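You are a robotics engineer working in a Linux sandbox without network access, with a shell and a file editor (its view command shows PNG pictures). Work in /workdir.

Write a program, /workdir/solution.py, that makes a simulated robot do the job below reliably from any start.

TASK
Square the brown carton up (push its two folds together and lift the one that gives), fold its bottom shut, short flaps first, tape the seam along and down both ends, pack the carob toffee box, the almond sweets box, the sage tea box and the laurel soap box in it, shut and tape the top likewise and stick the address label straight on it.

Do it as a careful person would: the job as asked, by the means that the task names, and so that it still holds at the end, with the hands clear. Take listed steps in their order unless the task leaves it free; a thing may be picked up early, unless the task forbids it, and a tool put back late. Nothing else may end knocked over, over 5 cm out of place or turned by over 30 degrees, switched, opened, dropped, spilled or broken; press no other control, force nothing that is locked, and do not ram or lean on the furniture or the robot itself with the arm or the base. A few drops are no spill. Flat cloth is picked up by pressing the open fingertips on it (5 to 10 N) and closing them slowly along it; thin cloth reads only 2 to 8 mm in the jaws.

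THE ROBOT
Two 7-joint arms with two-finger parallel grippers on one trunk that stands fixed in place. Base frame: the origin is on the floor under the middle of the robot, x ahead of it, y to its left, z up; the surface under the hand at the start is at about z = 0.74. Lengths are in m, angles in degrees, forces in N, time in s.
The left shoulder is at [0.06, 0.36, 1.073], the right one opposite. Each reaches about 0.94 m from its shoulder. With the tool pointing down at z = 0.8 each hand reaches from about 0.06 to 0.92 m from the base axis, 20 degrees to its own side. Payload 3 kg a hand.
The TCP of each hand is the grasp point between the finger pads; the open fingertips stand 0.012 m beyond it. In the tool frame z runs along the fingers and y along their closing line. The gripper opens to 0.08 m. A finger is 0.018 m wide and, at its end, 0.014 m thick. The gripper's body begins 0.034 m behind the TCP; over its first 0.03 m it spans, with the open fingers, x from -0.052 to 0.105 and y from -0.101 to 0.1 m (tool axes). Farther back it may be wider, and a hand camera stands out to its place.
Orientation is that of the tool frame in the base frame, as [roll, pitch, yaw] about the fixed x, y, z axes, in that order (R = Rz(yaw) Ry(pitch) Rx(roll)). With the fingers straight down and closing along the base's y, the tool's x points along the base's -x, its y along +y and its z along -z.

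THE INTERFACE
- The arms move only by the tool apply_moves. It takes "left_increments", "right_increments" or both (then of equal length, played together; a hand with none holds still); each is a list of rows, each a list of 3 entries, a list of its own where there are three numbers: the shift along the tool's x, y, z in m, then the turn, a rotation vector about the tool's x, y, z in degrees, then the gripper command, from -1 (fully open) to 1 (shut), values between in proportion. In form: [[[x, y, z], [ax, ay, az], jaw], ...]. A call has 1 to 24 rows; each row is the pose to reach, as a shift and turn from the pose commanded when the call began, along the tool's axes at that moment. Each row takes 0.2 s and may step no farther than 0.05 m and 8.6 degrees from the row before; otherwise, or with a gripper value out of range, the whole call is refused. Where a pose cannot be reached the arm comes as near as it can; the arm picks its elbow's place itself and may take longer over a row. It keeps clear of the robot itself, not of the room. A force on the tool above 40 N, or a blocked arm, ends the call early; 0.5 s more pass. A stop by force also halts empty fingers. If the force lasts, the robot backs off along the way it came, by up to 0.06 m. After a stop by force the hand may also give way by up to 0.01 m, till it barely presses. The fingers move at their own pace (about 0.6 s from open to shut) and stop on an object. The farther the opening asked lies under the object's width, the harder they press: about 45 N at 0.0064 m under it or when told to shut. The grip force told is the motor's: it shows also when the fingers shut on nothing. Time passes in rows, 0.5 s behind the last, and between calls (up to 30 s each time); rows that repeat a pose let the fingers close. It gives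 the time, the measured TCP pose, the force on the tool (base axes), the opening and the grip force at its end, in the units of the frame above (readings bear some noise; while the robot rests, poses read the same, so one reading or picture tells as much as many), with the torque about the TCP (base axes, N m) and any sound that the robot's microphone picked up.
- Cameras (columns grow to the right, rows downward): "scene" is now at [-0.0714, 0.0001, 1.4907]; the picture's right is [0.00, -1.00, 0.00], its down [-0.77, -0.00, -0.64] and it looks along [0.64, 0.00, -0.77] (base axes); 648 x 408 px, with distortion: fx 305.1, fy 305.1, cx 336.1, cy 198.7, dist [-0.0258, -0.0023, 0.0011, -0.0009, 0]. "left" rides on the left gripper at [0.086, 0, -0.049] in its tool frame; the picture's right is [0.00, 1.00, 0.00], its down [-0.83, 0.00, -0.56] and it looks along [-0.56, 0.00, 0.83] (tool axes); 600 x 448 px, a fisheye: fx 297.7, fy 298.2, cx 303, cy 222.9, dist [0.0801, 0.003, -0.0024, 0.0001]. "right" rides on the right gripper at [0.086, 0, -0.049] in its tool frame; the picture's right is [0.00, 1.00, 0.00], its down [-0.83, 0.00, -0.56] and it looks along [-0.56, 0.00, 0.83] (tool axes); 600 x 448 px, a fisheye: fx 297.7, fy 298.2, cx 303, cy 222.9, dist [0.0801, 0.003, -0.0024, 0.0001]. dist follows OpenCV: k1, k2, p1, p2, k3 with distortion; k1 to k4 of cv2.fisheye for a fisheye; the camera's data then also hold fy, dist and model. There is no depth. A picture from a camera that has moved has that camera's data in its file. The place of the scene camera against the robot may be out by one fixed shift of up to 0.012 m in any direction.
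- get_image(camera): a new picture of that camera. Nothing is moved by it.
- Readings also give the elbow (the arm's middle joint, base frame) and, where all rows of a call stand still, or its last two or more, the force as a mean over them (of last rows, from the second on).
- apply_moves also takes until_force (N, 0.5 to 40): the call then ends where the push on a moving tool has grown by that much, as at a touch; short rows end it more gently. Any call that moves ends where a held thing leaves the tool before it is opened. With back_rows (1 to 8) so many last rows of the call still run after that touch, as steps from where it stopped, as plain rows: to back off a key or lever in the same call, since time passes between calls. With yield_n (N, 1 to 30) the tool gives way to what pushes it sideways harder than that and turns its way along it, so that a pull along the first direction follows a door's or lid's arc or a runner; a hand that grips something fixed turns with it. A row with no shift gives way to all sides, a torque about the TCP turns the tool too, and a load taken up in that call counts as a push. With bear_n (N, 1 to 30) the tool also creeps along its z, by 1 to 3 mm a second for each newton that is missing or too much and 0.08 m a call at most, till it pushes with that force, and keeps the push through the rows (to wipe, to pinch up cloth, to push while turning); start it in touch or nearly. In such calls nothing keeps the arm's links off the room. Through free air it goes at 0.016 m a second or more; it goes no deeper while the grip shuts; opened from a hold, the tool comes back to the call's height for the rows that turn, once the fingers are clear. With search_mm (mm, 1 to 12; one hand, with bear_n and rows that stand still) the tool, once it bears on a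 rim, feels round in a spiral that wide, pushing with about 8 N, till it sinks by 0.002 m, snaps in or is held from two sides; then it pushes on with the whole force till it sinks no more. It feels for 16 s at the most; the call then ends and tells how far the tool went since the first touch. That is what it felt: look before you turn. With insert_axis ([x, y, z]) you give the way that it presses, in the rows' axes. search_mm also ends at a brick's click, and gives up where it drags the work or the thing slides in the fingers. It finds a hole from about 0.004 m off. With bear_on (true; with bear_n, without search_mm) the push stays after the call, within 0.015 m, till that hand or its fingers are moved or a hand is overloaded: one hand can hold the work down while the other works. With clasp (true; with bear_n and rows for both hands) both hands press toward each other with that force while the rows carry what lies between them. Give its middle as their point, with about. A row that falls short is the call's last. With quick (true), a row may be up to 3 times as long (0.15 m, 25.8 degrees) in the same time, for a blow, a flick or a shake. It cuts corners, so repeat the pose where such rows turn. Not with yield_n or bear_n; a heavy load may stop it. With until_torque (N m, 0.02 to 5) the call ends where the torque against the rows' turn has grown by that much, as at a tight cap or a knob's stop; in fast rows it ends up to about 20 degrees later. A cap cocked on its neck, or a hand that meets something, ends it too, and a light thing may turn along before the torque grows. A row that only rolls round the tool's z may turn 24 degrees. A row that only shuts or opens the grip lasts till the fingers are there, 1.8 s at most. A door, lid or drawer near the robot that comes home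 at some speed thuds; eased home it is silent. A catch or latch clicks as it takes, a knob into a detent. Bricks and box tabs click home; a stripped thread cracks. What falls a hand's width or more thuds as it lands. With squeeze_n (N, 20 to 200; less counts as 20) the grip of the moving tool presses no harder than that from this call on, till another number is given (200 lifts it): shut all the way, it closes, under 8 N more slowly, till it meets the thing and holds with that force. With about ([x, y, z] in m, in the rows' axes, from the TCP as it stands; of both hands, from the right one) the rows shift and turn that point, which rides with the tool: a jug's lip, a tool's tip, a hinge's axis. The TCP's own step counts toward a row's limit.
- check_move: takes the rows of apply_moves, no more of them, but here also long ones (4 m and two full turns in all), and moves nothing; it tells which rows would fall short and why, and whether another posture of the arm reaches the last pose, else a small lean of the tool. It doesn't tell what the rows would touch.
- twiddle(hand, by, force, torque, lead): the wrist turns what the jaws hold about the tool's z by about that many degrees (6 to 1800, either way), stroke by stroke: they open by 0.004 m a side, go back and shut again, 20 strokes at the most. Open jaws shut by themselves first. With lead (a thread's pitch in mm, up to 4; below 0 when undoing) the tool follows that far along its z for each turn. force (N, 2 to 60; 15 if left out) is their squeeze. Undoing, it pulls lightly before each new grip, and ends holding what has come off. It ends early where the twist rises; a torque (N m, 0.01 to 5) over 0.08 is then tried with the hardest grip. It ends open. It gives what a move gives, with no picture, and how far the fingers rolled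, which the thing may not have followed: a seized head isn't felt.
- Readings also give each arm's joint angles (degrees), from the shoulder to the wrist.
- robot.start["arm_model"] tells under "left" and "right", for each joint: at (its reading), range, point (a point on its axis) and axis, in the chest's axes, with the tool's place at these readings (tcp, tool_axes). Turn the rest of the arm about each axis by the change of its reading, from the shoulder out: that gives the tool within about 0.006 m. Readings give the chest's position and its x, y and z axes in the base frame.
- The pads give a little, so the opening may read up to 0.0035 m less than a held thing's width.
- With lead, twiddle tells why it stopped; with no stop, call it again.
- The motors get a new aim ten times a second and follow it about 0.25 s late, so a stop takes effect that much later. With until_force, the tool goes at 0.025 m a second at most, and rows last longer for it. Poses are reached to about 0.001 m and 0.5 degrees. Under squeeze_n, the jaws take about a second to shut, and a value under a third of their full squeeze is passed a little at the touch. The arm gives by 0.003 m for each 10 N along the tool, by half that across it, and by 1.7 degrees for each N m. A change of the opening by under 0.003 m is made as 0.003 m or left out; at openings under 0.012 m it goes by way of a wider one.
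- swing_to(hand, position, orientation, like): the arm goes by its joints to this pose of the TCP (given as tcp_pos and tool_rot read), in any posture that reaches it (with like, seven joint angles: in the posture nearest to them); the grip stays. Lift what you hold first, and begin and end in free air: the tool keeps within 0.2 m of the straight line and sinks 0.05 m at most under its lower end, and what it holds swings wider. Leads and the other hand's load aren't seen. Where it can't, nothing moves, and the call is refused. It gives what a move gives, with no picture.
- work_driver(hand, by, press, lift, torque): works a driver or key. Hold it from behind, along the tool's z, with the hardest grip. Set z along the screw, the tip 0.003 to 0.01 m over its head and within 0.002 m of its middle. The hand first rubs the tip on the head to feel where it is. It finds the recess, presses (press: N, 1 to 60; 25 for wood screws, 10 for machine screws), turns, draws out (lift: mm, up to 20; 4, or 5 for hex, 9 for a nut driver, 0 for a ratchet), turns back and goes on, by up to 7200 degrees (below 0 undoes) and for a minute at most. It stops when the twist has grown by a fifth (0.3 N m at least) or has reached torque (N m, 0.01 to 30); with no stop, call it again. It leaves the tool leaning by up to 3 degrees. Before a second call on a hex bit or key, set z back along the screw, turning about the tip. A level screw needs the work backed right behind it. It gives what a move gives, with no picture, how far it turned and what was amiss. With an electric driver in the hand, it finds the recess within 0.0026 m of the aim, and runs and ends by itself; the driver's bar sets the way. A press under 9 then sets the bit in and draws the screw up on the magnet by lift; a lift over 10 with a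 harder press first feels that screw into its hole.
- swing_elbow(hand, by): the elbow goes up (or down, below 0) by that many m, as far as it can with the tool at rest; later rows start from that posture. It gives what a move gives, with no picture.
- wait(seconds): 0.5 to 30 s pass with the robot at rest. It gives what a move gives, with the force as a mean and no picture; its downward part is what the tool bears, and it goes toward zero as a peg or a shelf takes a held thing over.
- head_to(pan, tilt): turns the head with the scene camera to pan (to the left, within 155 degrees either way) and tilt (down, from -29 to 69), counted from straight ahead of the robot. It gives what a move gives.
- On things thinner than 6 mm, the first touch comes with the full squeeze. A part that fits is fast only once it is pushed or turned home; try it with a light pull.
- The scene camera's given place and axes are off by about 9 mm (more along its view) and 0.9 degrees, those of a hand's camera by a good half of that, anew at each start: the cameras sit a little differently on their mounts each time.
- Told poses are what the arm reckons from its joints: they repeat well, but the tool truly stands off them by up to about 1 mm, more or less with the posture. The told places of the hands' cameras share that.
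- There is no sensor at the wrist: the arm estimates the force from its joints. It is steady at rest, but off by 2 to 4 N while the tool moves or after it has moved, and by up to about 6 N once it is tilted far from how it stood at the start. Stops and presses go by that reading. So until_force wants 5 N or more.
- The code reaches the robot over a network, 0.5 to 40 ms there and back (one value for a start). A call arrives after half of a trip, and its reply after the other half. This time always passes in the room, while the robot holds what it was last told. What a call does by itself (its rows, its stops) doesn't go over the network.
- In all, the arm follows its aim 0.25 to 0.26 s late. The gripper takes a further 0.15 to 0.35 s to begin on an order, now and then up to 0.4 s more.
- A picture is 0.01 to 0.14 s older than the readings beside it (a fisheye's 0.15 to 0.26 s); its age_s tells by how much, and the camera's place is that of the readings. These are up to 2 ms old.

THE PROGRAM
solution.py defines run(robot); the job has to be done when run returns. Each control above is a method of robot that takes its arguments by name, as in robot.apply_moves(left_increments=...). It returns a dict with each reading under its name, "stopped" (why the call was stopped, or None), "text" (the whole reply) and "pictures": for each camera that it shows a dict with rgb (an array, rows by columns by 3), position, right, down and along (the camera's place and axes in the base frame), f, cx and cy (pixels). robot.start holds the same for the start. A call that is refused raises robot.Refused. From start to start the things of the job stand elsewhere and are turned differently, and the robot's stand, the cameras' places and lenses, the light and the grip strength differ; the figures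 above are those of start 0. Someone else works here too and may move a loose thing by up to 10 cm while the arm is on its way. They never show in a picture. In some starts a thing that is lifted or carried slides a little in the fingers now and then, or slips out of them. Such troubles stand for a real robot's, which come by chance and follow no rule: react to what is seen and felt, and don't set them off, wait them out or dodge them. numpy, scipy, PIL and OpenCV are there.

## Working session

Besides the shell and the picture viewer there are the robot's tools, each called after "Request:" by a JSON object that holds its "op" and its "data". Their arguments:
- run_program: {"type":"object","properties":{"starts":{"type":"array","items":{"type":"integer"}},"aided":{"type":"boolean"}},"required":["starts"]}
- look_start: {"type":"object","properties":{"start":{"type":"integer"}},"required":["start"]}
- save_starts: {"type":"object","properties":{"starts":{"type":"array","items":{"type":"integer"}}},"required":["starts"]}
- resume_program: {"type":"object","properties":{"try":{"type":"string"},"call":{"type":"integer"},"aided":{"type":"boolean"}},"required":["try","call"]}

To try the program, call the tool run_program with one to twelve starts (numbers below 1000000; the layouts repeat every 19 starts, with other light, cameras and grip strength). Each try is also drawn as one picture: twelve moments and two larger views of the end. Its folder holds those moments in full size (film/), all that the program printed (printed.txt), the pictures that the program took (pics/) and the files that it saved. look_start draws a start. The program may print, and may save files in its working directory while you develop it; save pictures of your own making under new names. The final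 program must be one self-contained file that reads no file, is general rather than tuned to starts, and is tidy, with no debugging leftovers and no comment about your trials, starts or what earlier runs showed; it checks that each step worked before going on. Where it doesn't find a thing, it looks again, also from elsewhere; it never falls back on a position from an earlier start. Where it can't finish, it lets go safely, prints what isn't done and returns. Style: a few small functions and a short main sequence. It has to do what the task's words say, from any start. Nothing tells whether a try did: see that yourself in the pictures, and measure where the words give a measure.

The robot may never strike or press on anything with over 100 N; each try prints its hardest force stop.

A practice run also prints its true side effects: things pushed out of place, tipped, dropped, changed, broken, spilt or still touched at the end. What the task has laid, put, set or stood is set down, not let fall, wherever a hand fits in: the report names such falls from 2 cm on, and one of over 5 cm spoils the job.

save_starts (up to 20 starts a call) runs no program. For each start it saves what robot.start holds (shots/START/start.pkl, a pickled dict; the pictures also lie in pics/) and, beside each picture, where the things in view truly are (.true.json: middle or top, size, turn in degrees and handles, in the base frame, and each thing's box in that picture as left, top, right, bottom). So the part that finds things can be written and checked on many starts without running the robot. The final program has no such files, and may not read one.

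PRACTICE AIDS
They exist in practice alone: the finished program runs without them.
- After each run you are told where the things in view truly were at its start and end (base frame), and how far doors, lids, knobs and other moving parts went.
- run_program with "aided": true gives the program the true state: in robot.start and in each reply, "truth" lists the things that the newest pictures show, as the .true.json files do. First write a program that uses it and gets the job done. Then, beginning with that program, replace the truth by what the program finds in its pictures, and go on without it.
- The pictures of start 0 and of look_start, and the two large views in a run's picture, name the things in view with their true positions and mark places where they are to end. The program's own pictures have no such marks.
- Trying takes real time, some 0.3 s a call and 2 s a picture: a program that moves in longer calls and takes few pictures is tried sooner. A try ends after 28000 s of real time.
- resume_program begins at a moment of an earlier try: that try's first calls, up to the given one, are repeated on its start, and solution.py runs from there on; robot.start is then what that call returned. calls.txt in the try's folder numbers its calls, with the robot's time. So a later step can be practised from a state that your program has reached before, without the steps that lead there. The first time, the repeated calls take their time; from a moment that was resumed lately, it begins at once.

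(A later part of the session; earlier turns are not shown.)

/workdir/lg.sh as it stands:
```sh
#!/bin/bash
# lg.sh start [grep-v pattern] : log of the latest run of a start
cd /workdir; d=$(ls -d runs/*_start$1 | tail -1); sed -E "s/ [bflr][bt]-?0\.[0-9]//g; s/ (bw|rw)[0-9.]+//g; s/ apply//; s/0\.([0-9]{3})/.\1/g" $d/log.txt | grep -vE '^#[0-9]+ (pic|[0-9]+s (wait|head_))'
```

Request:
{"op": "run_program", "data": {"starts": [98,99,100,101,102,103,104,105,106,107,108,109]}}

```text
start 98: the program ran to its end; ended at 1080 s after 680 calls; force stops 0; side effects: none; picture: runs/114_start98/film.png
truly, at the start (base frame, m): brown carton middle [0.405, -0.175, 0.742], turned -90.0 degrees; carob toffee box middle [0.282, -0.033, 0.756], turned -5.0 degrees; brown carton inside top [0.365, -0.175, 0.818], turned -90.0 degrees; almond sweets box middle [0.29, 0.152, 0.758], turned -76.0 degrees; sage tea box middle [0.442, 0.012, 0.76], turned -52.0 degrees; laurel soap box middle [0.468, 0.212, 0.755], turned -92.0 degrees; address label middle [0.535, 0.08, 0.815], turned -90.0 degrees; label feeder middle [0.561, 0.08, 0.777], turned -90.0 degrees; brown carton back top flap middle [0.489, -0.325, 0.751], turned to 0.0 degrees (shut 90.0, open 0.0); brown carton back wall middle [0.405, -0.325, 0.751], turned to 178.0 degrees (shut 90.0, open 0.0); red tape gun middle [0.444, -0.556, 0.769], turned 10.0 degrees; leaflet middle [0.809, -0.25, 0.873], turned -90.0 degrees; brown carton front top flap middle [0.489, -0.175, 0.742], turned to 0.0 degrees (shut 90.0, open 0.0); brown carton left top flap middle [0.485, -0.15, 0.748], turned to 0.0 degrees (shut 90.0, open 0.0); brown carton back bottom flap middle [0.321, -0.325, 0.751], turned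 to 0.0 degrees (shut 90.0, open 0.0); brown carton left wall middle [0.405, -0.15, 0.748], turned to 2.0 degrees (shut 90.0, open 0.0)
truly, at the end (base frame, m): brown carton middle [0.392, -0.11, 0.787], turned 43.0 degrees; address label middle [0.474, -0.19, 0.835], turned 134.0 degrees; red tape gun middle [0.449, -0.553, 0.769], turned 11.0 degrees; brown carton left top flap middle [0.398, -0.207, 0.829], turned to 89.9 degrees (shut 90.0, open 0.0); brown carton back top flap middle [0.475, -0.191, 0.833], turned to 90.3 degrees (shut 90.0, open 0.0)
truly, parts that move: brown carton back top flap turns from 90 (shut) to 0 (open) degrees: 0 at the start, -65.2 to 90.3 on the way, 90.3 at the end; brown carton back wall turns from 90 (shut) to 0 (open) degrees: 178 at the start, 46.2 to 178 on the way, 92.5 at the end; brown carton front top flap turns from 90 (shut) to 0 (open) degrees: 0 at the start, -63.8 to 90.3 on the way, 90.3 at the end; brown carton left top flap turns from 90 (shut) to 0 (open) degrees: 0 at the start, 0 to 93.5 on the way, 89.9 at the end; brown carton back bottom flap turns from 90 (shut) to 0 (open) degrees: 0 at the start, -45.2 to 90.3 on the way, 90 at the end; brown carton left wall turns from 90 (shut) to 0 (open) degrees: 2 at the start, 2 to 133.8 on the way, 87.5 at the end; brown carton front bottom flap turns from 90 (shut) to 0 (open) degrees: 0 at the start, -45.1 to 90.3 on the way, 90 at the end; brown carton left bottom flap turns from 90 (shut) to 0 (open) degrees: 0 at the start, 0 to 107.7 on the way, 89.7 at the end

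start 99: the program ran to its end; ended at 1088 s after 680 calls; force stops 0; side effects: none; picture: runs/114_start99/film.png
truly, at the start (base frame, m): brown carton middle [0.405, -0.125, 0.742], turned -90.0 degrees; carob toffee box middle [0.296, 0.278, 0.756], turned 166.0 degrees; brown carton inside top [0.365, -0.125, 0.818], turned -90.0 degrees; almond sweets box middle [0.301, 0.123, 0.758], turned -172.0 degrees; sage tea box middle [0.426, 0.055, 0.76], turned -107.0 degrees; laurel soap box middle [0.419, 0.171, 0.755], turned 22.0 degrees; address label middle [0.535, 0.13, 0.815], turned -90.0 degrees; label feeder middle [0.561, 0.13, 0.777], turned -90.0 degrees; brown carton back top flap middle [0.489, -0.275, 0.751], turned to 0.0 degrees (shut 90.0, open 0.0); brown carton back wall middle [0.405, -0.275, 0.751], turned to 178.0 degrees (shut 90.0, open 0.0); brown carton front top flap middle [0.489, -0.125, 0.742], turned to 0.0 degrees (shut 90.0, open 0.0); brown carton left top flap middle [0.485, -0.1, 0.748], turned to 0.0 degrees (shut 90.0, open 0.0); brown carton left wall middle [0.405, -0.1, 0.748], turned to 2.0 degrees (shut 90.0, open 0.0); brown carton back bottom flap middle [0.321, -0.275, 0.751], turned to 0.0 degrees (shut 90.0, open 0.0); brown carton front bottom flap middle [0.321, -0.125, 0.742], turned to 0.0 degrees (shut 90.0, open 0.0); brown carton left bottom flap middle [0.325, -0.1, 0.748], turned to 0.0 degrees (shut 90.0, open 0.0)
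truly, at the end (base frame, m): brown carton middle [0.38, -0.104, 0.787], turned 49.0 degrees; address label middle [0.47, -0.174, 0.835], turned 138.0 degrees; red tape gun middle [0.447, -0.504, 0.769], turned 11.0 degrees; brown carton left top flap middle [0.396, -0.2, 0.829], turned to 89.9 degrees (shut 90.0, open 0.0)
truly, parts that move: brown carton back top flap turns from 90 (shut) to 0 (open) degrees: 0 at the start, -66.4 to 90.3 on the way, 90.2 at the end; brown carton back wall turns from 90 (shut) to 0 (open) degrees: 178 at the start, 46 to 178 on the way, 92.5 at the end; brown carton front top flap turns from 90 (shut) to 0 (open) degrees: 0 at the start, -70 to 90.3 on the way, 90.2 at the end; brown carton left top flap turns from 90 (shut) to 0 (open) degrees: 0 at the start, 0 to 92.6 on the way, 89.9 at the end; brown carton left wall turns from 90 (shut) to 0 (open) degrees: 2 at the start, 2 to 134 on the way, 87.5 at the end; brown carton back bottom flap turns from 90 (shut) to 0 (open) degrees: 0 at the start, -45.8 to 90.3 on the way, 90 at the end; brown carton front bottom flap turns from 90 (shut) to 0 (open) degrees: 0 at the start, -45 to 90.3 on the way, 90 at the end; brown carton left bottom flap turns from 90 (shut) to 0 (open) degrees: 0 at the start, 0 to 107.9 on the way, 89.7 at the end
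a move was stopped (stopped in row 11 (left hand): the force on the tool changed by as much as was asked; the commanded pose now lies on the row's line, as far along as the tool got)

start 100: the program ran to its end; ended at 1149 s after 703 calls; force stops 0; side effects: none; picture: runs/114_start100/film.png
truly, at the start (base frame, m): brown carton middle [0.362, -0.209, 0.742], turned -68.0 degrees; carob toffee box middle [0.306, 0.054, 0.756], turned 44.0 degrees; brown carton inside top [0.326, -0.223, 0.818], turned -68.0 degrees; almond sweets box middle [0.49, 0.23, 0.758], turned 71.0 degrees; sage tea box middle [0.429, -0.015, 0.76], turned 95.0 degrees; laurel soap box middle [0.456, 0.093, 0.755], turned 122.0 degrees; address label middle [0.593, 0.069, 0.815], turned -79.0 degrees; brown carton back top flap middle [0.496, -0.316, 0.751], turned to 0.0 degrees (shut 90.0, open 0.0); brown carton back wall middle [0.419, -0.348, 0.751], turned to 178.0 degrees (shut 90.0, open 0.0); label feeder middle [0.619, 0.074, 0.777], turned -79.0 degrees; brown carton front top flap middle [0.44, -0.177, 0.742], turned to 0.0 degrees (shut 90.0, open 0.0); brown carton left top flap middle [0.427, -0.155, 0.748], turned to 0.0 degrees (shut 90.0, open 0.0); brown carton back bottom flap middle [0.341, -0.379, 0.751], turned to 0.0 degrees (shut 90.0, open 0.0); brown carton left wall middle [0.353, -0.185, 0.748], turned to 2.0 degrees (shut 90.0, open 0.0); red tape gun middle [0.459, -0.529, 0.769], turned 6.0 degrees; brown carton front bottom flap middle [0.285, -0.24, 0.742], turned to 0.0 degrees (shut 90.0, open 0.0)
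truly, at the end (base frame, m): brown carton middle [0.41, -0.092, 0.787], turned 36.0 degrees; address label middle [0.483, -0.181, 0.835], turned 126.0 degrees; red tape gun middle [0.464, -0.53, 0.769], turned 8.0 degrees; brown carton back top flap middle [0.483, -0.181, 0.833], turned to 90.3 degrees (shut 90.0, open 0.0)
truly, parts that move: brown carton back top flap turns from 90 (shut) to 0 (open) degrees: 0 at the start, -64.6 to 90.3 on the way, 90.3 at the end; brown carton back wall turns from 90 (shut) to 0 (open) degrees: 178 at the start, 45.8 to 178 on the way, 92.5 at the end; brown carton front top flap turns from 90 (shut) to 0 (open) degrees: 0 at the start, -61.8 to 90.3 on the way, 90.2 at the end; brown carton left top flap turns from 90 (shut) to 0 (open) degrees: 0 at the start, 0 to 91.6 on the way, 89.9 at the end; brown carton back bottom flap turns from 90 (shut) to 0 (open) degrees: 0 at the start, -46 to 90.3 on the way, 90 at the end; brown carton left wall turns from 90 (shut) to 0 (open) degrees: 2 at the start, 2 to 134.2 on the way, 87.5 at the end; brown carton front bottom flap turns from 90 (shut) to 0 (open) degrees: 0 at the start, -44.5 to 90.3 on the way, 90 at the end; brown carton left bottom flap turns from 90 (shut) to 0 (open) degrees: 0 at the start, -0.1 to 107.4 on the way, 89.7 at the end
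the almond sweets box is not in the hand
a move was stopped (stopped in row 5 (left hand): the held thing left the tool; the commanded pose is now the measured one)

start 101: the program ran to its end; ended at 1033 s after 650 calls; force stops 0; side effects: none; picture: runs/114_start101/film.png
truly, at the start (base frame, m): brown carton middle [0.59, -0.213, 0.742], turned -79.0 degrees; carob toffee box middle [0.449, 0.021, 0.756], turned -71.0 degrees; brown carton inside top [0.551, -0.221, 0.818], turned -79.0 degrees; almond sweets box middle [0.53, 0.2, 0.758], turned -133.0 degrees; sage tea box middle [0.613, -0.042, 0.76], turned 147.0 degrees; laurel soap box middle [0.554, 0.068, 0.755], turned -16.0 degrees; address label middle [0.75, -0.03, 0.815], turned -81.0 degrees; brown carton left bottom flap middle [0.507, -0.204, 0.748], turned to 0.0 degrees (shut 90.0, open 0.0); brown carton front bottom flap middle [0.507, -0.229, 0.742], turned to 0.0 degrees (shut 90.0, open 0.0); brown carton left wall middle [0.585, -0.189, 0.748], turned to 2.0 degrees (shut 90.0, open 0.0); brown carton back bottom flap middle [0.536, -0.376, 0.751], turned to 0.0 degrees (shut 90.0, open 0.0); brown carton back wall middle [0.618, -0.36, 0.751], turned to 178.0 degrees (shut 90.0, open 0.0); label feeder middle [0.775, -0.026, 0.777], turned -81.0 degrees; brown carton left top flap middle [0.664, -0.173, 0.748], turned to 0.0 degrees (shut 90.0, open 0.0); brown carton front top flap middle [0.672, -0.197, 0.742], turned to 0.0 degrees (shut 90.0, open 0.0); brown carton back top flap middle [0.701, -0.344, 0.751], turned to 0.0 degrees (shut 90.0, open 0.0)
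truly, at the end (base frame, m): brown carton middle [0.442, -0.179, 0.787], turned 35.0 degrees; address label middle [0.47, -0.209, 0.835], turned 127.0 degrees; brown carton back top flap middle [0.513, -0.27, 0.833], turned to 90.2 degrees (shut 90.0, open 0.0); brown carton left top flap middle [0.435, -0.275, 0.829], turned to 89.9 degrees (shut 90.0, open 0.0); brown carton back wall middle [0.535, -0.301, 0.787], turned to 92.4 degrees (shut 90.0, open 0.0); brown carton left wall middle [0.405, -0.299, 0.787], turned to 87.6 degrees (shut 90.0, open 0.0); red tape gun middle [0.613, -0.628, 0.769], turned -12.0 degrees; brown carton front top flap middle [0.464, -0.21, 0.833], turned to 90.3 degrees (shut 90.0, open 0.0); brown carton right top flap middle [0.541, -0.204, 0.829], turned to 89.9 degrees (shut 90.0, open 0.0)
truly, parts that move: brown carton left bottom flap turns from 90 (shut) to 0 (open) degrees: 0 at the start, 0 to 106.9 on the way, 89.7 at the end; brown carton front bottom flap turns from 90 (shut) to 0 (open) degrees: 0 at the start, -45.1 to 90.3 on the way, 90.1 at the end; brown carton left wall turns from 90 (shut) to 0 (open) degrees: 2 at the start, 2 to 134.2 on the way, 87.6 at the end; brown carton back bottom flap turns from 90 (shut) to 0 (open) degrees: 0 at the start, -45.3 to 90.3 on the way, 90 at the end; brown carton back wall turns from 90 (shut) to 0 (open) degrees: 178 at the start, 45.8 to 178 on the way, 92.4 at the end; brown carton left top flap turns from 90 (shut) to 0 (open) degrees: 0 at the start, 0 to 91.3 on the way, 89.9 at the end; brown carton front top flap turns from 90 (shut) to 0 (open) degrees: 0 at the start, -71.3 to 90.3 on the way, 90.3 at the end; brown carton back top flap turns from 90 (shut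) to 0 (open) degrees: 0 at the start, -71 to 90.3 on the way, 90.2 at the end

start 102: the program ran to its end; ended at 1020 s after 640 calls; force stops 0; side effects: none; picture: runs/114_start102/film.png
truly, at the start (base frame, m): carob toffee box middle [0.38, 0.117, 0.756], turned -91.0 degrees; brown carton inside top [0.588, -0.158, 0.818], turned 177.0 degrees; almond sweets box middle [0.371, 0.218, 0.758], turned -93.0 degrees; sage tea box middle [0.556, 0.21, 0.76], turned 173.0 degrees; laurel soap box middle [0.469, 0.004, 0.755], turned -49.0 degrees; address label middle [0.635, 0.08, 0.815], turned -90.0 degrees; brown carton left top flap middle [0.607, -0.278, 0.748], turned to 0.0 degrees (shut 90.0, open 0.0); brown carton front top flap middle [0.582, -0.281, 0.742], turned to 0.0 degrees (shut 90.0, open 0.0); brown carton left wall middle [0.611, -0.199, 0.748], turned to 2.0 degrees (shut 90.0, open 0.0); brown carton back top flap middle [0.432, -0.273, 0.751], turned to 0.0 degrees (shut 90.0, open 0.0); brown carton back wall middle [0.436, -0.189, 0.751], turned to 178.0 degrees (shut 90.0, open 0.0); brown carton left bottom flap middle [0.615, -0.119, 0.748], turned to 0.0 degrees (shut 90.0, open 0.0); brown carton front bottom flap middle [0.591, -0.114, 0.742], turned to 0.0 degrees (shut 90.0, open 0.0); label feeder middle [0.661, 0.08, 0.777], turned -90.0 degrees; brown carton back bottom flap middle [0.441, -0.106, 0.751], turned to 0.0 degrees (shut 90.0, open 0.0); brown carton right bottom flap middle [0.416, -0.108, 0.744], turned to -0.0 degrees (shut 90.0, open 0.0)
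truly, at the end (base frame, m): brown carton middle [0.421, -0.085, 0.787], turned 35.0 degrees; address label middle [0.489, -0.179, 0.835], turned 124.0 degrees; red tape gun middle [0.55, -0.555, 0.769], turned 11.0 degrees
truly, parts that move: brown carton left top flap turns from 90 (shut) to 0 (open) degrees: 0 at the start, 0 to 90.7 on the way, 90 at the end; brown carton front top flap turns from 90 (shut) to 0 (open) degrees: 0 at the start, -66 to 90.3 on the way, 90.3 at the end; brown carton left wall turns from 90 (shut) to 0 (open) degrees: 2 at the start, 2 to 134 on the way, 87.6 at the end; brown carton back top flap turns from 90 (shut) to 0 (open) degrees: 0 at the start, -69.3 to 90.3 on the way, 90.3 at the end; brown carton back wall turns from 90 (shut) to 0 (open) degrees: 178 at the start, 46 to 178 on the way, 92.4 at the end; brown carton left bottom flap turns from 90 (shut) to 0 (open) degrees: 0 at the start, -0.2 to 108.9 on the way, 89.7 at the end; brown carton front bottom flap turns from 90 (shut) to 0 (open) degrees: 0 at the start, -45.4 to 90.3 on the way, 90 at the end; brown carton back bottom flap turns from 90 (shut) to 0 (open) degrees: 0 at the start, -45.2 to 90.3 on the way, 90 at the end

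start 103: the program ran to its end; ended at 1092 s after 687 calls; force stops 0; side effects: none; picture: runs/114_start103/film.png
truly, at the start (base frame, m): brown carton middle [0.485, -0.14, 0.742], turned -119.0 degrees; carob toffee box middle [0.36, 0.062, 0.756], turned -75.0 degrees; brown carton inside top [0.451, -0.121, 0.818], turned -119.0 degrees; almond sweets box middle [0.424, 0.171, 0.758], turned 0.0 degrees; sage tea box middle [0.429, 0.303, 0.76], turned -130.0 degrees; laurel soap box middle [0.499, 0.069, 0.755], turned -133.0 degrees; address label middle [0.605, 0.061, 0.815], turned -87.0 degrees; label feeder middle [0.631, 0.062, 0.777], turned -87.0 degrees; brown carton left top flap middle [0.567, -0.158, 0.748], turned to 0.0 degrees (shut 90.0, open 0.0); brown carton left wall middle [0.497, -0.118, 0.748], turned to 2.0 degrees (shut 90.0, open 0.0); brown carton front top flap middle [0.558, -0.181, 0.742], turned to 0.0 degrees (shut 90.0, open 0.0); brown carton back top flap middle [0.485, -0.312, 0.751], turned to 0.0 degrees (shut 90.0, open 0.0); brown carton back wall middle [0.412, -0.271, 0.751], turned to 178.0 degrees (shut 90.0, open 0.0); brown carton left bottom flap middle [0.428, -0.079, 0.748], turned to 0.0 degrees (shut 90.0, open 0.0); brown carton front bottom flap middle [0.412, -0.099, 0.742], turned to 0.0 degrees (shut 90.0, open 0.0); brown carton back bottom flap middle [0.339, -0.23, 0.751], turned to 0.0 degrees (shut 90.0, open 0.0)
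truly, at the end (base frame, m): brown carton middle [0.423, -0.106, 0.787], turned 34.0 degrees; address label middle [0.493, -0.195, 0.835], turned 124.0 degrees; red tape gun middle [0.545, -0.534, 0.769], turned -3.0 degrees; brown carton back top flap middle [0.493, -0.198, 0.833], turned to 90.3 degrees (shut 90.0, open 0.0); brown carton left top flap middle [0.415, -0.202, 0.829], turned to 90.0 degrees (shut 90.0, open 0.0); brown carton back wall middle [0.514, -0.229, 0.787], turned to 92.5 degrees (shut 90.0, open 0.0)
truly, parts that move: brown carton left top flap turns from 90 (shut) to 0 (open) degrees: 0 at the start, 0 to 90.8 on the way, 90 at the end; brown carton left wall turns from 90 (shut) to 0 (open) degrees: 2 at the start, 2 to 134.3 on the way, 87.5 at the end; brown carton front top flap turns from 90 (shut) to 0 (open) degrees: 0 at the start, -63 to 90.3 on the way, 90.3 at the end; brown carton back top flap turns from 90 (shut) to 0 (open) degrees: 0 at the start, -65.6 to 90.3 on the way, 90.3 at the end; brown carton back wall turns from 90 (shut) to 0 (open) degrees: 178 at the start, 45.7 to 178 on the way, 92.5 at the end; brown carton left bottom flap turns from 90 (shut) to 0 (open) degrees: 0 at the start, -0.2 to 105.5 on the way, 89.7 at the end; brown carton front bottom flap turns from 90 (shut) to 0 (open) degrees: 0 at the start, -45.2 to 90.3 on the way, 90 at the end; brown carton back bottom flap turns from 90 (shut) to 0 (open) degrees: 0 at the start, -45.8 to 90.3 on the way, 90 at the end
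the carob toffee box is not in the hand

start 104: the program ran to its end; ended at 1324 s after 814 calls; force stops 0; side effects: none; picture: runs/114_start104/film.png
truly, at the start (base frame, m): brown carton middle [0.385, -0.112, 0.742], turned -72.0 degrees; carob toffee box middle [0.375, 0.104, 0.756], turned 130.0 degrees; brown carton inside top [0.348, -0.124, 0.818], turned -72.0 degrees; almond sweets box middle [0.346, 0.261, 0.758], turned -72.0 degrees; sage tea box middle [0.552, 0.095, 0.76], turned 80.0 degrees; laurel soap box middle [0.452, 0.246, 0.755], turned 108.0 degrees; address label middle [0.586, 0.231, 0.815], turned -101.0 degrees; label feeder middle [0.612, 0.226, 0.777], turned -101.0 degrees; brown carton back top flap middle [0.512, -0.228, 0.751], turned to 0.0 degrees (shut 90.0, open 0.0); brown carton back wall middle [0.432, -0.254, 0.751], turned to 178.0 degrees (shut 90.0, open 0.0); brown carton front top flap middle [0.465, -0.085, 0.742], turned to 0.0 degrees (shut 90.0, open 0.0); brown carton left top flap middle [0.453, -0.063, 0.748], turned to 0.0 degrees (shut 90.0, open 0.0); red tape gun middle [0.498, -0.414, 0.769], turned 27.0 degrees; brown carton back bottom flap middle [0.353, -0.28, 0.751], turned to 0.0 degrees (shut 90.0, open 0.0); brown carton left wall middle [0.377, -0.088, 0.748], turned to 2.0 degrees (shut 90.0, open 0.0); leaflet middle [0.817, -0.207, 0.873], turned -88.0 degrees
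truly, at the end (base frame, m): brown carton middle [0.399, -0.044, 0.787], turned 39.0 degrees; address label middle [0.428, -0.078, 0.835], turned 129.0 degrees; red tape gun middle [0.501, -0.413, 0.769], turned 28.0 degrees
truly, parts that move: brown carton back top flap turns from 90 (shut) to 0 (open) degrees: 0 at the start, -72.2 to 90.3 on the way, 90.2 at the end; brown carton back wall turns from 90 (shut) to 0 (open) degrees: 178 at the start, 46.6 to 178 on the way, 92.5 at the end; brown carton front top flap turns from 90 (shut) to 0 (open) degrees: 0 at the start, -64.2 to 90.3 on the way, 90.2 at the end; brown carton left top flap turns from 90 (shut) to 0 (open) degrees: 0 at the start, 0 to 90 on the way, 89.9 at the end; brown carton back bottom flap turns from 90 (shut) to 0 (open) degrees: 0 at the start, -45.4 to 90.3 on the way, 90 at the end; brown carton left wall turns from 90 (shut) to 0 (open) degrees: 2 at the start, 2 to 133.4 on the way, 87.5 at the end; brown carton left bottom flap turns from 90 (shut) to 0 (open) degrees: 0 at the start, 0 to 110.4 on the way, 89.7 at the end; brown carton front bottom flap turns from 90 (shut) to 0 (open) degrees: 0 at the start, -45.2 to 90.3 on the way, 90 at the end
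a move was stopped (stopped in row 5 (right hand): the held thing left the tool; the commanded pose is now the measured one)
a move was stopped (stopped in row 7 (right hand): the held thing left the tool; the commanded pose is now the measured one)
a move was stopped (stopped in row 5 (right hand): the held thing left the tool; the commanded pose is now the measured one)

start 105: the program ran to its end; ended at 1039 s after 656 calls; force stops 0; side effects: none; picture: runs/114_start105/film.png
truly, at the start (base frame, m): brown carton middle [0.416, -0.182, 0.742], turned -20.0 degrees; carob toffee box middle [0.502, 0.068, 0.756], turned -11.0 degrees; brown carton inside top [0.403, -0.219, 0.818], turned -20.0 degrees; almond sweets box middle [0.393, 0.173, 0.758], turned -2.0 degrees; sage tea box middle [0.381, 0.027, 0.76], turned -57.0 degrees; laurel soap box middle [0.513, 0.165, 0.755], turned 71.0 degrees; address label middle [0.631, 0.047, 0.815], turned -74.0 degrees; brown carton back bottom flap middle [0.528, -0.313, 0.751], turned to 0.0 degrees (shut 90.0, open 0.0); brown carton back wall middle [0.557, -0.234, 0.751], turned to 178.0 degrees (shut 90.0, open 0.0); brown carton back top flap middle [0.586, -0.156, 0.751], turned to 0.0 degrees (shut 90.0, open 0.0); brown carton right top flap middle [0.608, -0.168, 0.744], turned to -0.0 degrees (shut 90.0, open 0.0); brown carton front bottom flap middle [0.387, -0.261, 0.742], turned to 0.0 degrees (shut 90.0, open 0.0); red tape gun middle [0.479, -0.516, 0.769], turned -4.0 degrees; brown carton left bottom flap middle [0.365, -0.248, 0.748], turned to 0.0 degrees (shut 90.0, open 0.0); label feeder middle [0.656, 0.055, 0.777], turned -74.0 degrees; brown carton left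 wall middle [0.393, -0.173, 0.748], turned to 2.0 degrees (shut 90.0, open 0.0)
truly, at the end (base frame, m): brown carton middle [0.408, -0.105, 0.787], turned 42.0 degrees; address label middle [0.492, -0.183, 0.835], turned 132.0 degrees; red tape gun middle [0.485, -0.516, 0.769], turned -2.0 degrees; brown carton left top flap middle [0.413, -0.202, 0.829], turned to 89.9 degrees (shut 90.0, open 0.0); brown carton back top flap middle [0.49, -0.187, 0.833], turned to 90.3 degrees (shut 90.0, open 0.0)
truly, parts that move: brown carton back bottom flap turns from 90 (shut) to 0 (open) degrees: 0 at the start, -45.8 to 90.3 on the way, 90 at the end; brown carton back wall turns from 90 (shut) to 0 (open) degrees: 178 at the start, 46.5 to 178 on the way, 92.4 at the end; brown carton back top flap turns from 90 (shut) to 0 (open) degrees: 0 at the start, -62.6 to 90.3 on the way, 90.3 at the end; brown carton right top flap turns from 90 (shut) to 0 (open) degrees: -0 at the start, -0.1 to 90 on the way, 89.9 at the end; brown carton front bottom flap turns from 90 (shut) to 0 (open) degrees: 0 at the start, -45.4 to 90.3 on the way, 90 at the end; brown carton left bottom flap turns from 90 (shut) to 0 (open) degrees: 0 at the start, 0 to 106.1 on the way, 89.7 at the end; brown carton left wall turns from 90 (shut) to 0 (open) degrees: 2 at the start, 2 to 133.5 on the way, 87.6 at the end; brown carton front top flap turns from 90 (shut) to 0 (open) degrees: 0 at the start, -61.8 to 90.3 on the way, 90.2 at the end

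start 106: the program ran to its end; ended at 1170 s after 723 calls; force stops 0; side effects: none; picture: runs/114_start106/film.png
truly, at the start (base frame, m): brown carton middle [0.361, -0.209, 0.742], turned -4.0 degrees; carob toffee box middle [0.318, 0.046, 0.756], turned 163.0 degrees; brown carton inside top [0.358, -0.248, 0.818], turned -4.0 degrees; almond sweets box middle [0.304, 0.174, 0.758], turned 144.0 degrees; sage tea box middle [0.423, -0.002, 0.76], turned -170.0 degrees; laurel soap box middle [0.412, 0.171, 0.755], turned -77.0 degrees; address label middle [0.59, 0.02, 0.815], turned -82.0 degrees; label feeder middle [0.616, 0.024, 0.777], turned -82.0 degrees; brown carton back bottom flap middle [0.505, -0.303, 0.751], turned to 0.0 degrees (shut 90.0, open 0.0); brown carton back wall middle [0.511, -0.22, 0.751], turned to 178.0 degrees (shut 90.0, open 0.0); red tape gun middle [0.439, -0.522, 0.769], turned 3.0 degrees; leaflet middle [0.829, -0.227, 0.873], turned -92.0 degrees; brown carton back top flap middle [0.517, -0.136, 0.751], turned to 0.0 degrees (shut 90.0, open 0.0); brown carton right top flap middle [0.542, -0.142, 0.744], turned to -0.0 degrees (shut 90.0, open 0.0); brown carton front bottom flap middle [0.355, -0.292, 0.742], turned to 0.0 degrees (shut 90.0, open 0.0); brown carton left bottom flap middle [0.331, -0.287, 0.748], turned to 0.0 degrees (shut 90.0, open 0.0)
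truly, at the end (base frame, m): brown carton middle [0.412, -0.135, 0.787], turned 37.0 degrees; address label middle [0.486, -0.22, 0.835], turned 128.0 degrees; red tape gun middle [0.443, -0.52, 0.769], turned 5.0 degrees; brown carton back top flap middle [0.486, -0.223, 0.833], turned to 90.1 degrees (shut 90.0, open 0.0); brown carton left top flap middle [0.409, -0.231, 0.829], turned to 89.9 degrees (shut 90.0, open 0.0); brown carton back wall middle [0.509, -0.253, 0.787], turned to 92.5 degrees (shut 90.0, open 0.0); brown carton left wall middle [0.379, -0.255, 0.787], turned to 87.5 degrees (shut 90.0, open 0.0)
truly, parts that move: brown carton back bottom flap turns from 90 (shut) to 0 (open) degrees: 0 at the start, -46 to 90.2 on the way, 90 at the end; brown carton back wall turns from 90 (shut) to 0 (open) degrees: 178 at the start, 46.4 to 178 on the way, 92.5 at the end; brown carton back top flap turns from 90 (shut) to 0 (open) degrees: 0 at the start, -66.8 to 90.1 on the way, 90.1 at the end; brown carton right top flap turns from 90 (shut) to 0 (open) degrees: -0 at the start, -0 to 90 on the way, 89.9 at the end; brown carton front bottom flap turns from 90 (shut) to 0 (open) degrees: 0 at the start, -45.4 to 90.2 on the way, 90 at the end; brown carton left bottom flap turns from 90 (shut) to 0 (open) degrees: 0 at the start, 0 to 107.6 on the way, 89.7 at the end; brown carton left wall turns from 90 (shut) to 0 (open) degrees: 2 at the start, 2 to 133.6 on the way, 87.5 at the end; brown carton left top flap turns from 90 (shut) to 0 (open) degrees: 0 at the start, 0 to 92.1 on the way, 89.9 at the end
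a move was stopped (stopped in row 5 (right hand): the held thing left the tool; the commanded pose is now the measured one)

start 107: the program ran to its end; ended at 998 s after 626 calls; force stops 0; side effects: none; picture: runs/114_start107/film.png
truly, at the start (base frame, m): brown carton middle [0.587, -0.189, 0.742], turned -70.0 degrees; carob toffee box middle [0.486, 0.011, 0.756], turned -21.0 degrees; brown carton inside top [0.55, -0.202, 0.818], turned -70.0 degrees; almond sweets box middle [0.39, 0.108, 0.758], turned 156.0 degrees; sage tea box middle [0.546, 0.127, 0.76], turned 172.0 degrees; laurel soap box middle [0.657, 0.19, 0.755], turned -46.0 degrees; address label middle [0.684, 0.038, 0.815], turned -104.0 degrees; brown carton left bottom flap middle [0.503, -0.192, 0.748], turned to 0.0 degrees (shut 90.0, open 0.0); brown carton front bottom flap middle [0.508, -0.217, 0.742], turned to 0.0 degrees (shut 90.0, open 0.0); brown carton back bottom flap middle [0.559, -0.358, 0.751], turned to 0.0 degrees (shut 90.0, open 0.0); brown carton left wall middle [0.579, -0.165, 0.748], turned to 2.0 degrees (shut 90.0, open 0.0); brown carton back wall middle [0.638, -0.33, 0.751], turned to 178.0 degrees (shut 90.0, open 0.0); label feeder middle [0.71, 0.032, 0.777], turned -104.0 degrees; brown carton left top flap middle [0.654, -0.138, 0.748], turned to 0.0 degrees (shut 90.0, open 0.0); brown carton front top flap middle [0.666, -0.161, 0.742], turned to 0.0 degrees (shut 90.0, open 0.0); brown carton back top flap middle [0.717, -0.302, 0.751], turned to 0.0 degrees (shut 90.0, open 0.0)
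truly, at the end (base frame, m): brown carton middle [0.402, -0.105, 0.787], turned 37.0 degrees; address label middle [0.468, -0.199, 0.835], turned 126.0 degrees; red tape gun middle [0.641, -0.583, 0.769], turned -10.0 degrees; brown carton back top flap middle [0.476, -0.194, 0.833], turned to 90.3 degrees (shut 90.0, open 0.0); brown carton left top flap middle [0.399, -0.202, 0.829], turned to 89.9 degrees (shut 90.0, open 0.0)
truly, parts that move: brown carton left bottom flap turns from 90 (shut) to 0 (open) degrees: 0 at the start, -0.1 to 108.1 on the way, 89.7 at the end; brown carton front bottom flap turns from 90 (shut) to 0 (open) degrees: 0 at the start, -44.9 to 90.3 on the way, 90 at the end; brown carton back bottom flap turns from 90 (shut) to 0 (open) degrees: 0 at the start, -45 to 90.3 on the way, 90 at the end; brown carton left wall turns from 90 (shut) to 0 (open) degrees: 2 at the start, 2 to 133.8 on the way, 87.6 at the end; brown carton back wall turns from 90 (shut) to 0 (open) degrees: 178 at the start, 46.2 to 178 on the way, 92.4 at the end; brown carton left top flap turns from 90 (shut) to 0 (open) degrees: 0 at the start, 0 to 90.1 on the way, 89.9 at the end; brown carton front top flap turns from 90 (shut) to 0 (open) degrees: 0 at the start, -61 to 90.3 on the way, 90.3 at the end; brown carton back top flap turns from 90 (shut) to 0 (open) degrees: 0 at the start, -65.5 to 90.3 on the way, 90.3 at the end

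start 108: the program ran to its end; ended at 1147 s after 694 calls; force stops 0; side effects: none; picture: runs/114_start108/film.png
truly, at the start (base frame, m): brown carton middle [0.445, -0.181, 0.742], turned -68.0 degrees; carob toffee box middle [0.333, 0.019, 0.756], turned -92.0 degrees; brown carton inside top [0.408, -0.196, 0.818], turned -68.0 degrees; almond sweets box middle [0.386, 0.112, 0.758], turned -11.0 degrees; sage tea box middle [0.476, 0.089, 0.76], turned -80.0 degrees; laurel soap box middle [0.479, 0.218, 0.755], turned 46.0 degrees; address label middle [0.599, 0.181, 0.815], turned -89.0 degrees; label feeder middle [0.625, 0.182, 0.777], turned -89.0 degrees; brown carton back top flap middle [0.579, -0.288, 0.751], turned to 0.0 degrees (shut 90.0, open 0.0); brown carton back wall middle [0.501, -0.32, 0.751], turned to 178.0 degrees (shut 90.0, open 0.0); leaflet middle [0.859, -0.22, 0.873], turned -74.0 degrees; brown carton front top flap middle [0.523, -0.149, 0.742], turned to 0.0 degrees (shut 90.0, open 0.0); brown carton back bottom flap middle [0.424, -0.351, 0.751], turned to 0.0 degrees (shut 90.0, open 0.0); brown carton left top flap middle [0.51, -0.128, 0.748], turned to 0.0 degrees (shut 90.0, open 0.0); red tape gun middle [0.551, -0.544, 0.769], turned 2.0 degrees; brown carton left wall middle [0.436, -0.158, 0.748], turned to 2.0 degrees (shut 90.0, open 0.0)
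truly, at the end (base frame, m): brown carton middle [0.414, -0.093, 0.787], turned 36.0 degrees; address label middle [0.483, -0.183, 0.835], turned 127.0 degrees; red tape gun middle [0.555, -0.543, 0.769], turned 4.0 degrees; brown carton back top flap middle [0.488, -0.182, 0.833], turned to 90.2 degrees (shut 90.0, open 0.0)
truly, parts that move: brown carton back top flap turns from 90 (shut) to 0 (open) degrees: 0 at the start, -65.1 to 90.3 on the way, 90.2 at the end; brown carton back wall turns from 90 (shut) to 0 (open) degrees: 178 at the start, 46.2 to 178 on the way, 92.4 at the end; brown carton front top flap turns from 90 (shut) to 0 (open) degrees: 0 at the start, -63 to 90.3 on the way, 90.2 at the end; brown carton back bottom flap turns from 90 (shut) to 0 (open) degrees: 0 at the start, -45.5 to 90.3 on the way, 90 at the end; brown carton left top flap turns from 90 (shut) to 0 (open) degrees: 0 at the start, 0 to 90.3 on the way, 89.9 at the end; brown carton left wall turns from 90 (shut) to 0 (open) degrees: 2 at the start, 2 to 133.8 on the way, 87.6 at the end; brown carton front bottom flap turns from 90 (shut) to 0 (open) degrees: 0 at the start, -45 to 90.3 on the way, 90.1 at the end; brown carton left bottom flap turns from 90 (shut) to 0 (open) degrees: 0 at the start, 0 to 106.7 on the way, 89.7 at the end
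a move was stopped (stopped in row 4 (left hand): the held thing left the tool; the commanded pose is now the measured one)

start 109: the program ran to its end; ended at 1162 s after 716 calls; force stops 3, the hardest at 51 N; side effects: none; picture: runs/114_start109/film.png
truly, at the start (base frame, m): brown carton middle [0.35, -0.18, 0.742], turned -91.0 degrees; carob toffee box middle [0.302, -0.003, 0.756], turned 175.0 degrees; brown carton inside top [0.31, -0.179, 0.818], turned -91.0 degrees; almond sweets box middle [0.3, 0.11, 0.758], turned 141.0 degrees; sage tea box middle [0.419, -0.008, 0.76], turned -133.0 degrees; laurel soap box middle [0.436, 0.149, 0.755], turned -95.0 degrees; address label middle [0.547, 0.091, 0.815], turned -108.0 degrees; brown carton back top flap middle [0.433, -0.33, 0.751], turned to 0.0 degrees (shut 90.0, open 0.0); brown carton back wall middle [0.349, -0.329, 0.751], turned to 178.0 degrees (shut 90.0, open 0.0); label feeder middle [0.571, 0.083, 0.777], turned -108.0 degrees; brown carton front top flap middle [0.434, -0.18, 0.742], turned to 0.0 degrees (shut 90.0, open 0.0); brown carton back bottom flap middle [0.265, -0.329, 0.751], turned to 0.0 degrees (shut 90.0, open 0.0); brown carton left top flap middle [0.43, -0.155, 0.748], turned to 0.0 degrees (shut 90.0, open 0.0); brown carton left wall middle [0.35, -0.154, 0.748], turned to 2.0 degrees (shut 90.0, open 0.0); leaflet middle [0.674, -0.242, 0.873], turned -102.0 degrees; brown carton front bottom flap middle [0.266, -0.179, 0.742], turned to 0.0 degrees (shut 90.0, open 0.0)
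truly, at the end (base frame, m): brown carton middle [0.296, -0.051, 0.787], turned 55.0 degrees; address label middle [0.393, -0.109, 0.835], turned 147.0 degrees; red tape gun middle [0.479, -0.647, 0.769], turned 12.0 degrees
truly, parts that move: brown carton back top flap turns from 90 (shut) to 0 (open) degrees: 0 at the start, -70.2 to 90.3 on the way, 90.2 at the end; brown carton back wall turns from 90 (shut) to 0 (open) degrees: 178 at the start, 46.1 to 178 on the way, 92.6 at the end; brown carton front top flap turns from 90 (shut) to 0 (open) degrees: 0 at the start, -63.7 to 90.3 on the way, 90.2 at the end; brown carton back bottom flap turns from 90 (shut) to 0 (open) degrees: 0 at the start, -46.2 to 90.3 on the way, 90 at the end; brown carton left top flap turns from 90 (shut) to 0 (open) degrees: 0 at the start, 0 to 91.7 on the way, 89.9 at the end; brown carton left wall turns from 90 (shut) to 0 (open) degrees: 2 at the start, 2 to 133.9 on the way, 87.4 at the end; brown carton front bottom flap turns from 90 (shut) to 0 (open) degrees: 0 at the start, -45.5 to 90.3 on the way, 90 at the end; brown carton left bottom flap turns from 90 (shut) to 0 (open) degrees: 0 at the start, -0.3 to 107.2 on the way, 89.7 at the end
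a move was stopped (stopped in row 6 (right hand): the force on the tool passed its limit at 44 N (the readings are from after the stop); the commanded pose is now the measured one)
```

```bash
cd /workdir; ls runs/114_start109 runs/114_start109/film; python3 - <<'E'
import glob,cv2,numpy as np
ims=[]
for s in range(98,110):
    f=sorted(glob.glob(f'/workdir/runs/114_start{s}/pics/*_right.png'))[-1]
    im=cv2.resize(cv2.imread(f),None,fx=.7,fy=.7,interpolation=cv2.INTER_AREA); cv2.putText(im,str(s),(5,22),0,.8,(0,0,255),2); ims.append(im)
cv2.imwrite('/workdir/tmp/a.jpg',np.vstack([np.hstack(ims[i:i+4]) for i in (0,4,8)]))
E
grep -n -i "stop" runs/114_start109/calls.txt | head
```

```text
runs/114_start109:
calls.txt
film
film.png
pics
printed.txt
solution.py

runs/114_start109/film:
00_0s.png
01_63s.png
02_172s.png
03_358s.png
04_459s.png
05_591s.png
06_672s.png
07_801s.png
08_885s.png
09_1024s.png
10_1087s.png
11_1162s.png
```

View /workdir/tmp/a.jpg

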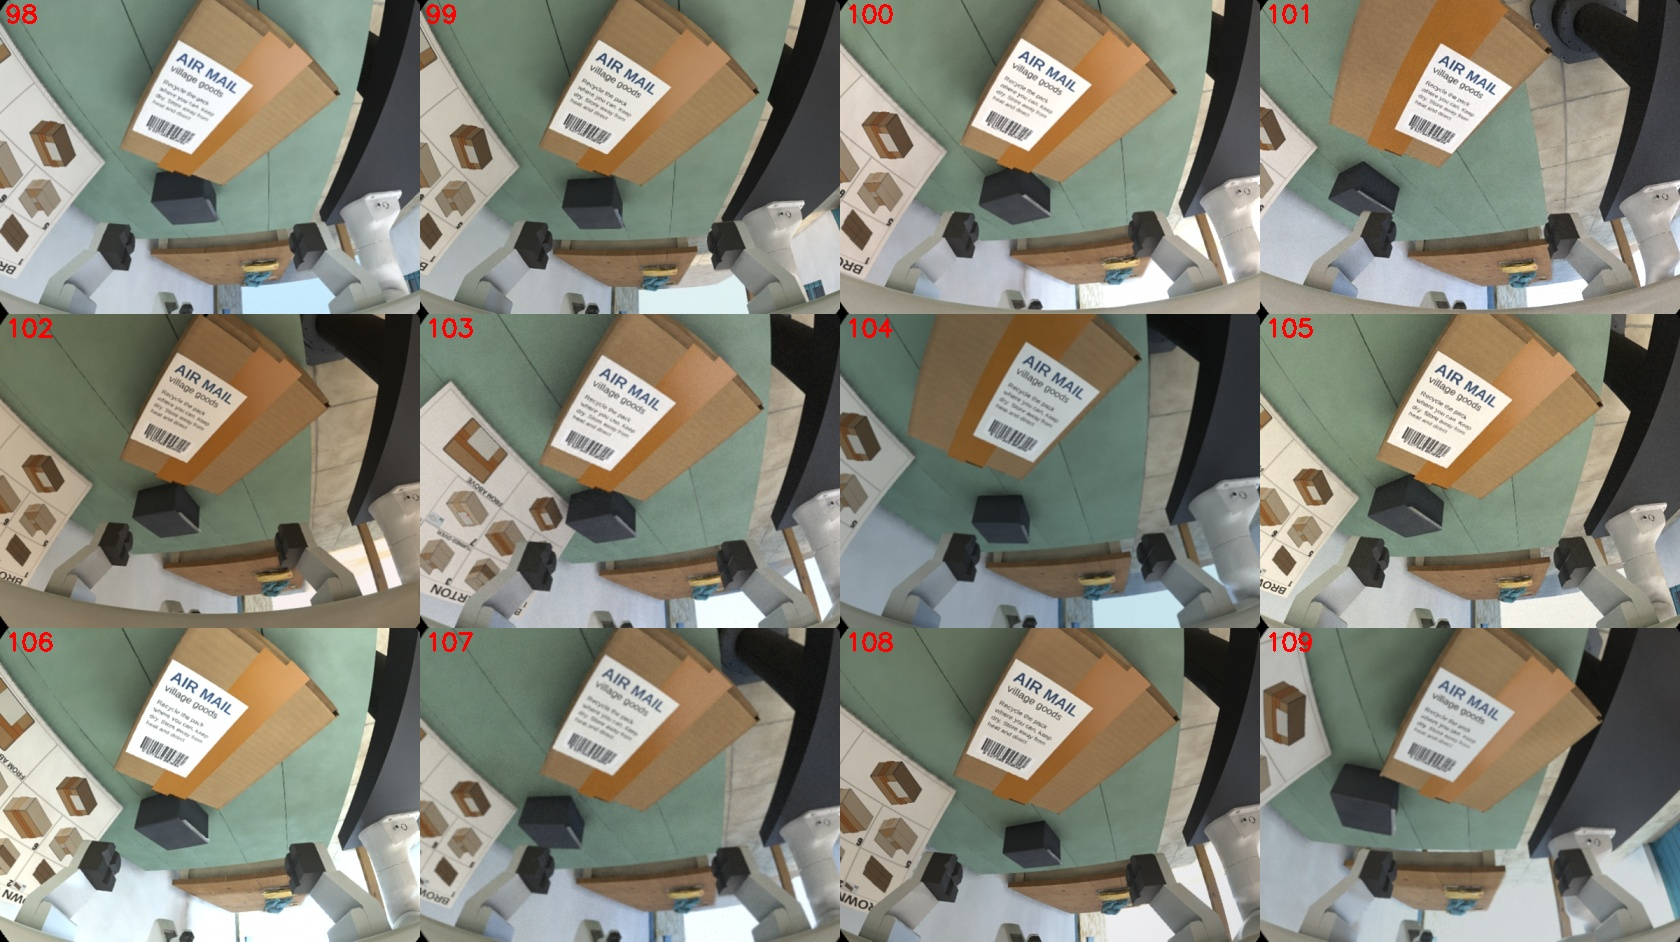

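View /workdir/runs/114_start109/film.png

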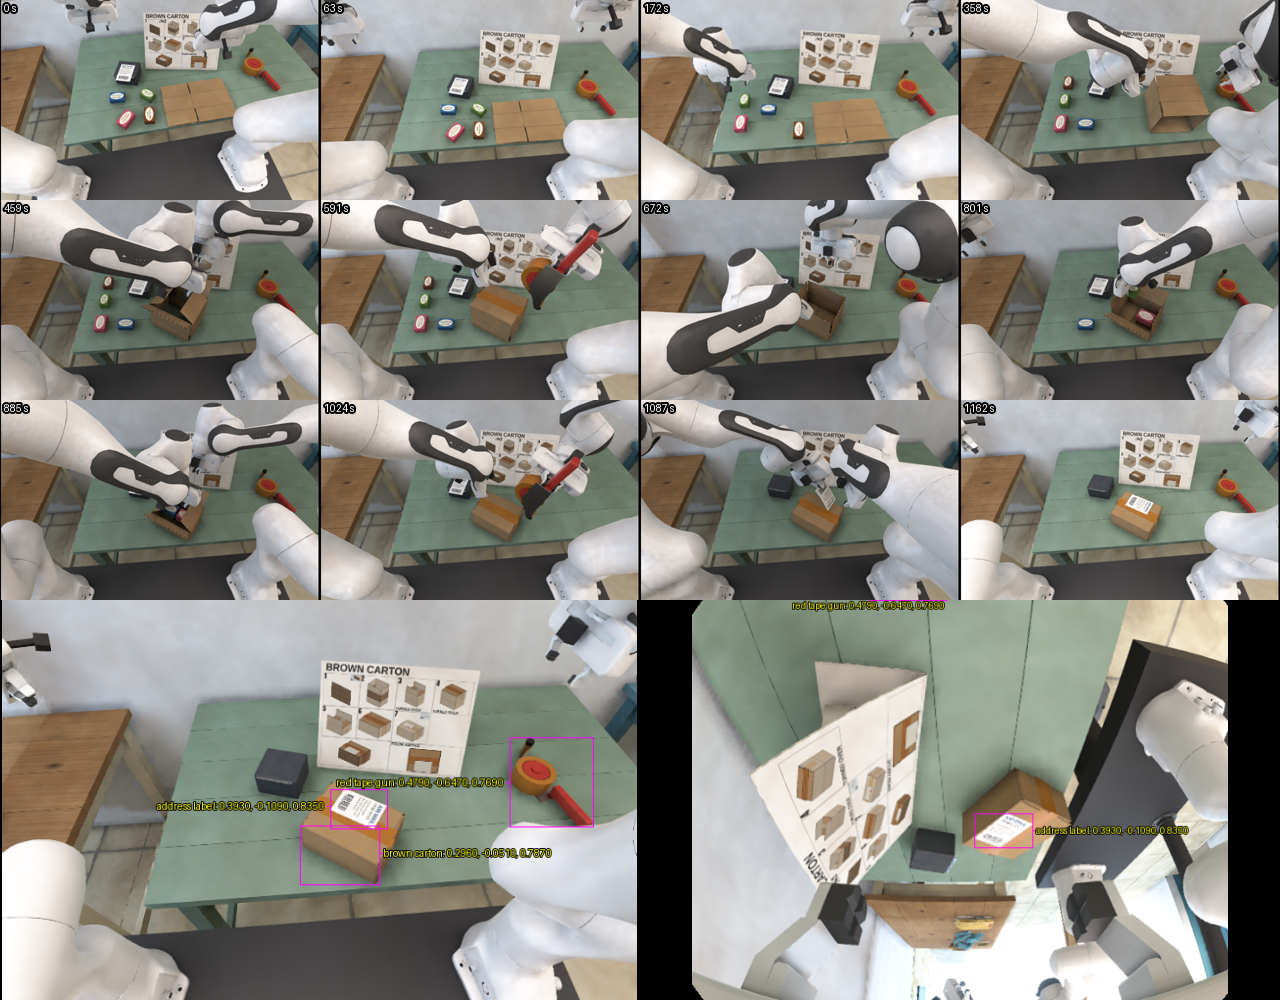

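```bash
cd /workdir && cmp solution.py tmp/final_114.py && echo same && wc -l solution.py src/*.py && ls runs/114_start109 && cat runs/114_start109/printed.txt | head -30 && wc -l runs/114_start109/calls.txt && cat mk.sh && cat tmp/lg.sh
```

```text
same
  2066 solution.py
   179 src/arms.py
   146 src/camera.py
    57 src/dev.py
    68 src/devrun.py
   483 src/job.py
   334 src/layout.py
    12 src/main.py
   105 src/motion.py
   142 src/reach.py
   153 src/scene.py
   182 src/sight.py
   330 src/strokes.py
  4257 total
calls.txt
film
film.png
pics
printed.txt
solution.py
a move was stopped (stopped in row 6 (right hand): the force on the tool passed its limit at 44 N (the readings are from after the stop); the commanded pose is now the measured one)
716 runs/114_start109/calls.txt
#!/bin/bash
# mk.sh [stop step] [state.pkl] -> dev solution.py
cd /workdir; cat src/{motion,reach,arms,strokes,camera,sight,layout,scene,job,dev,devrun}.py > solution.py
python3 - "$@" >> solution.py <<'PY'
import sys,base64,pickle
a=sys.argv[1:]; print('STOP =',(int(a[0]) or None) if a else None)
R=[]
for f in a[1:]:
    st=pickle.load(open(f,'rb')); log=pickle.load(open(f.rsplit('/',1)[0]+'/log.pkl','rb')); t=[l[2]['t'] for l in log if l[0]<=st['call'] and 't' in l[2]][-1]
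    R.append((t,base64.b64encode(open(f,'rb').read()).decode())); print(f,'call',st['call'],'t',t,file=sys.stderr)
print('RESUME =',repr(R))
PY
[ -n "$EXTRA" ] && cat $EXTRA >> solution.py
python3 -m py_compile solution.py && python3 -m pyflakes solution.py 2>/dev/null | head
#!/bin/bash
grep -v "pic \|wait\|head_" $1/log.txt | sed -E 's/ [bflr][btw]-?[0-9]+\.[0-9]//g' | cut -c1-${4:-200} | sed -n $2,$3p
```

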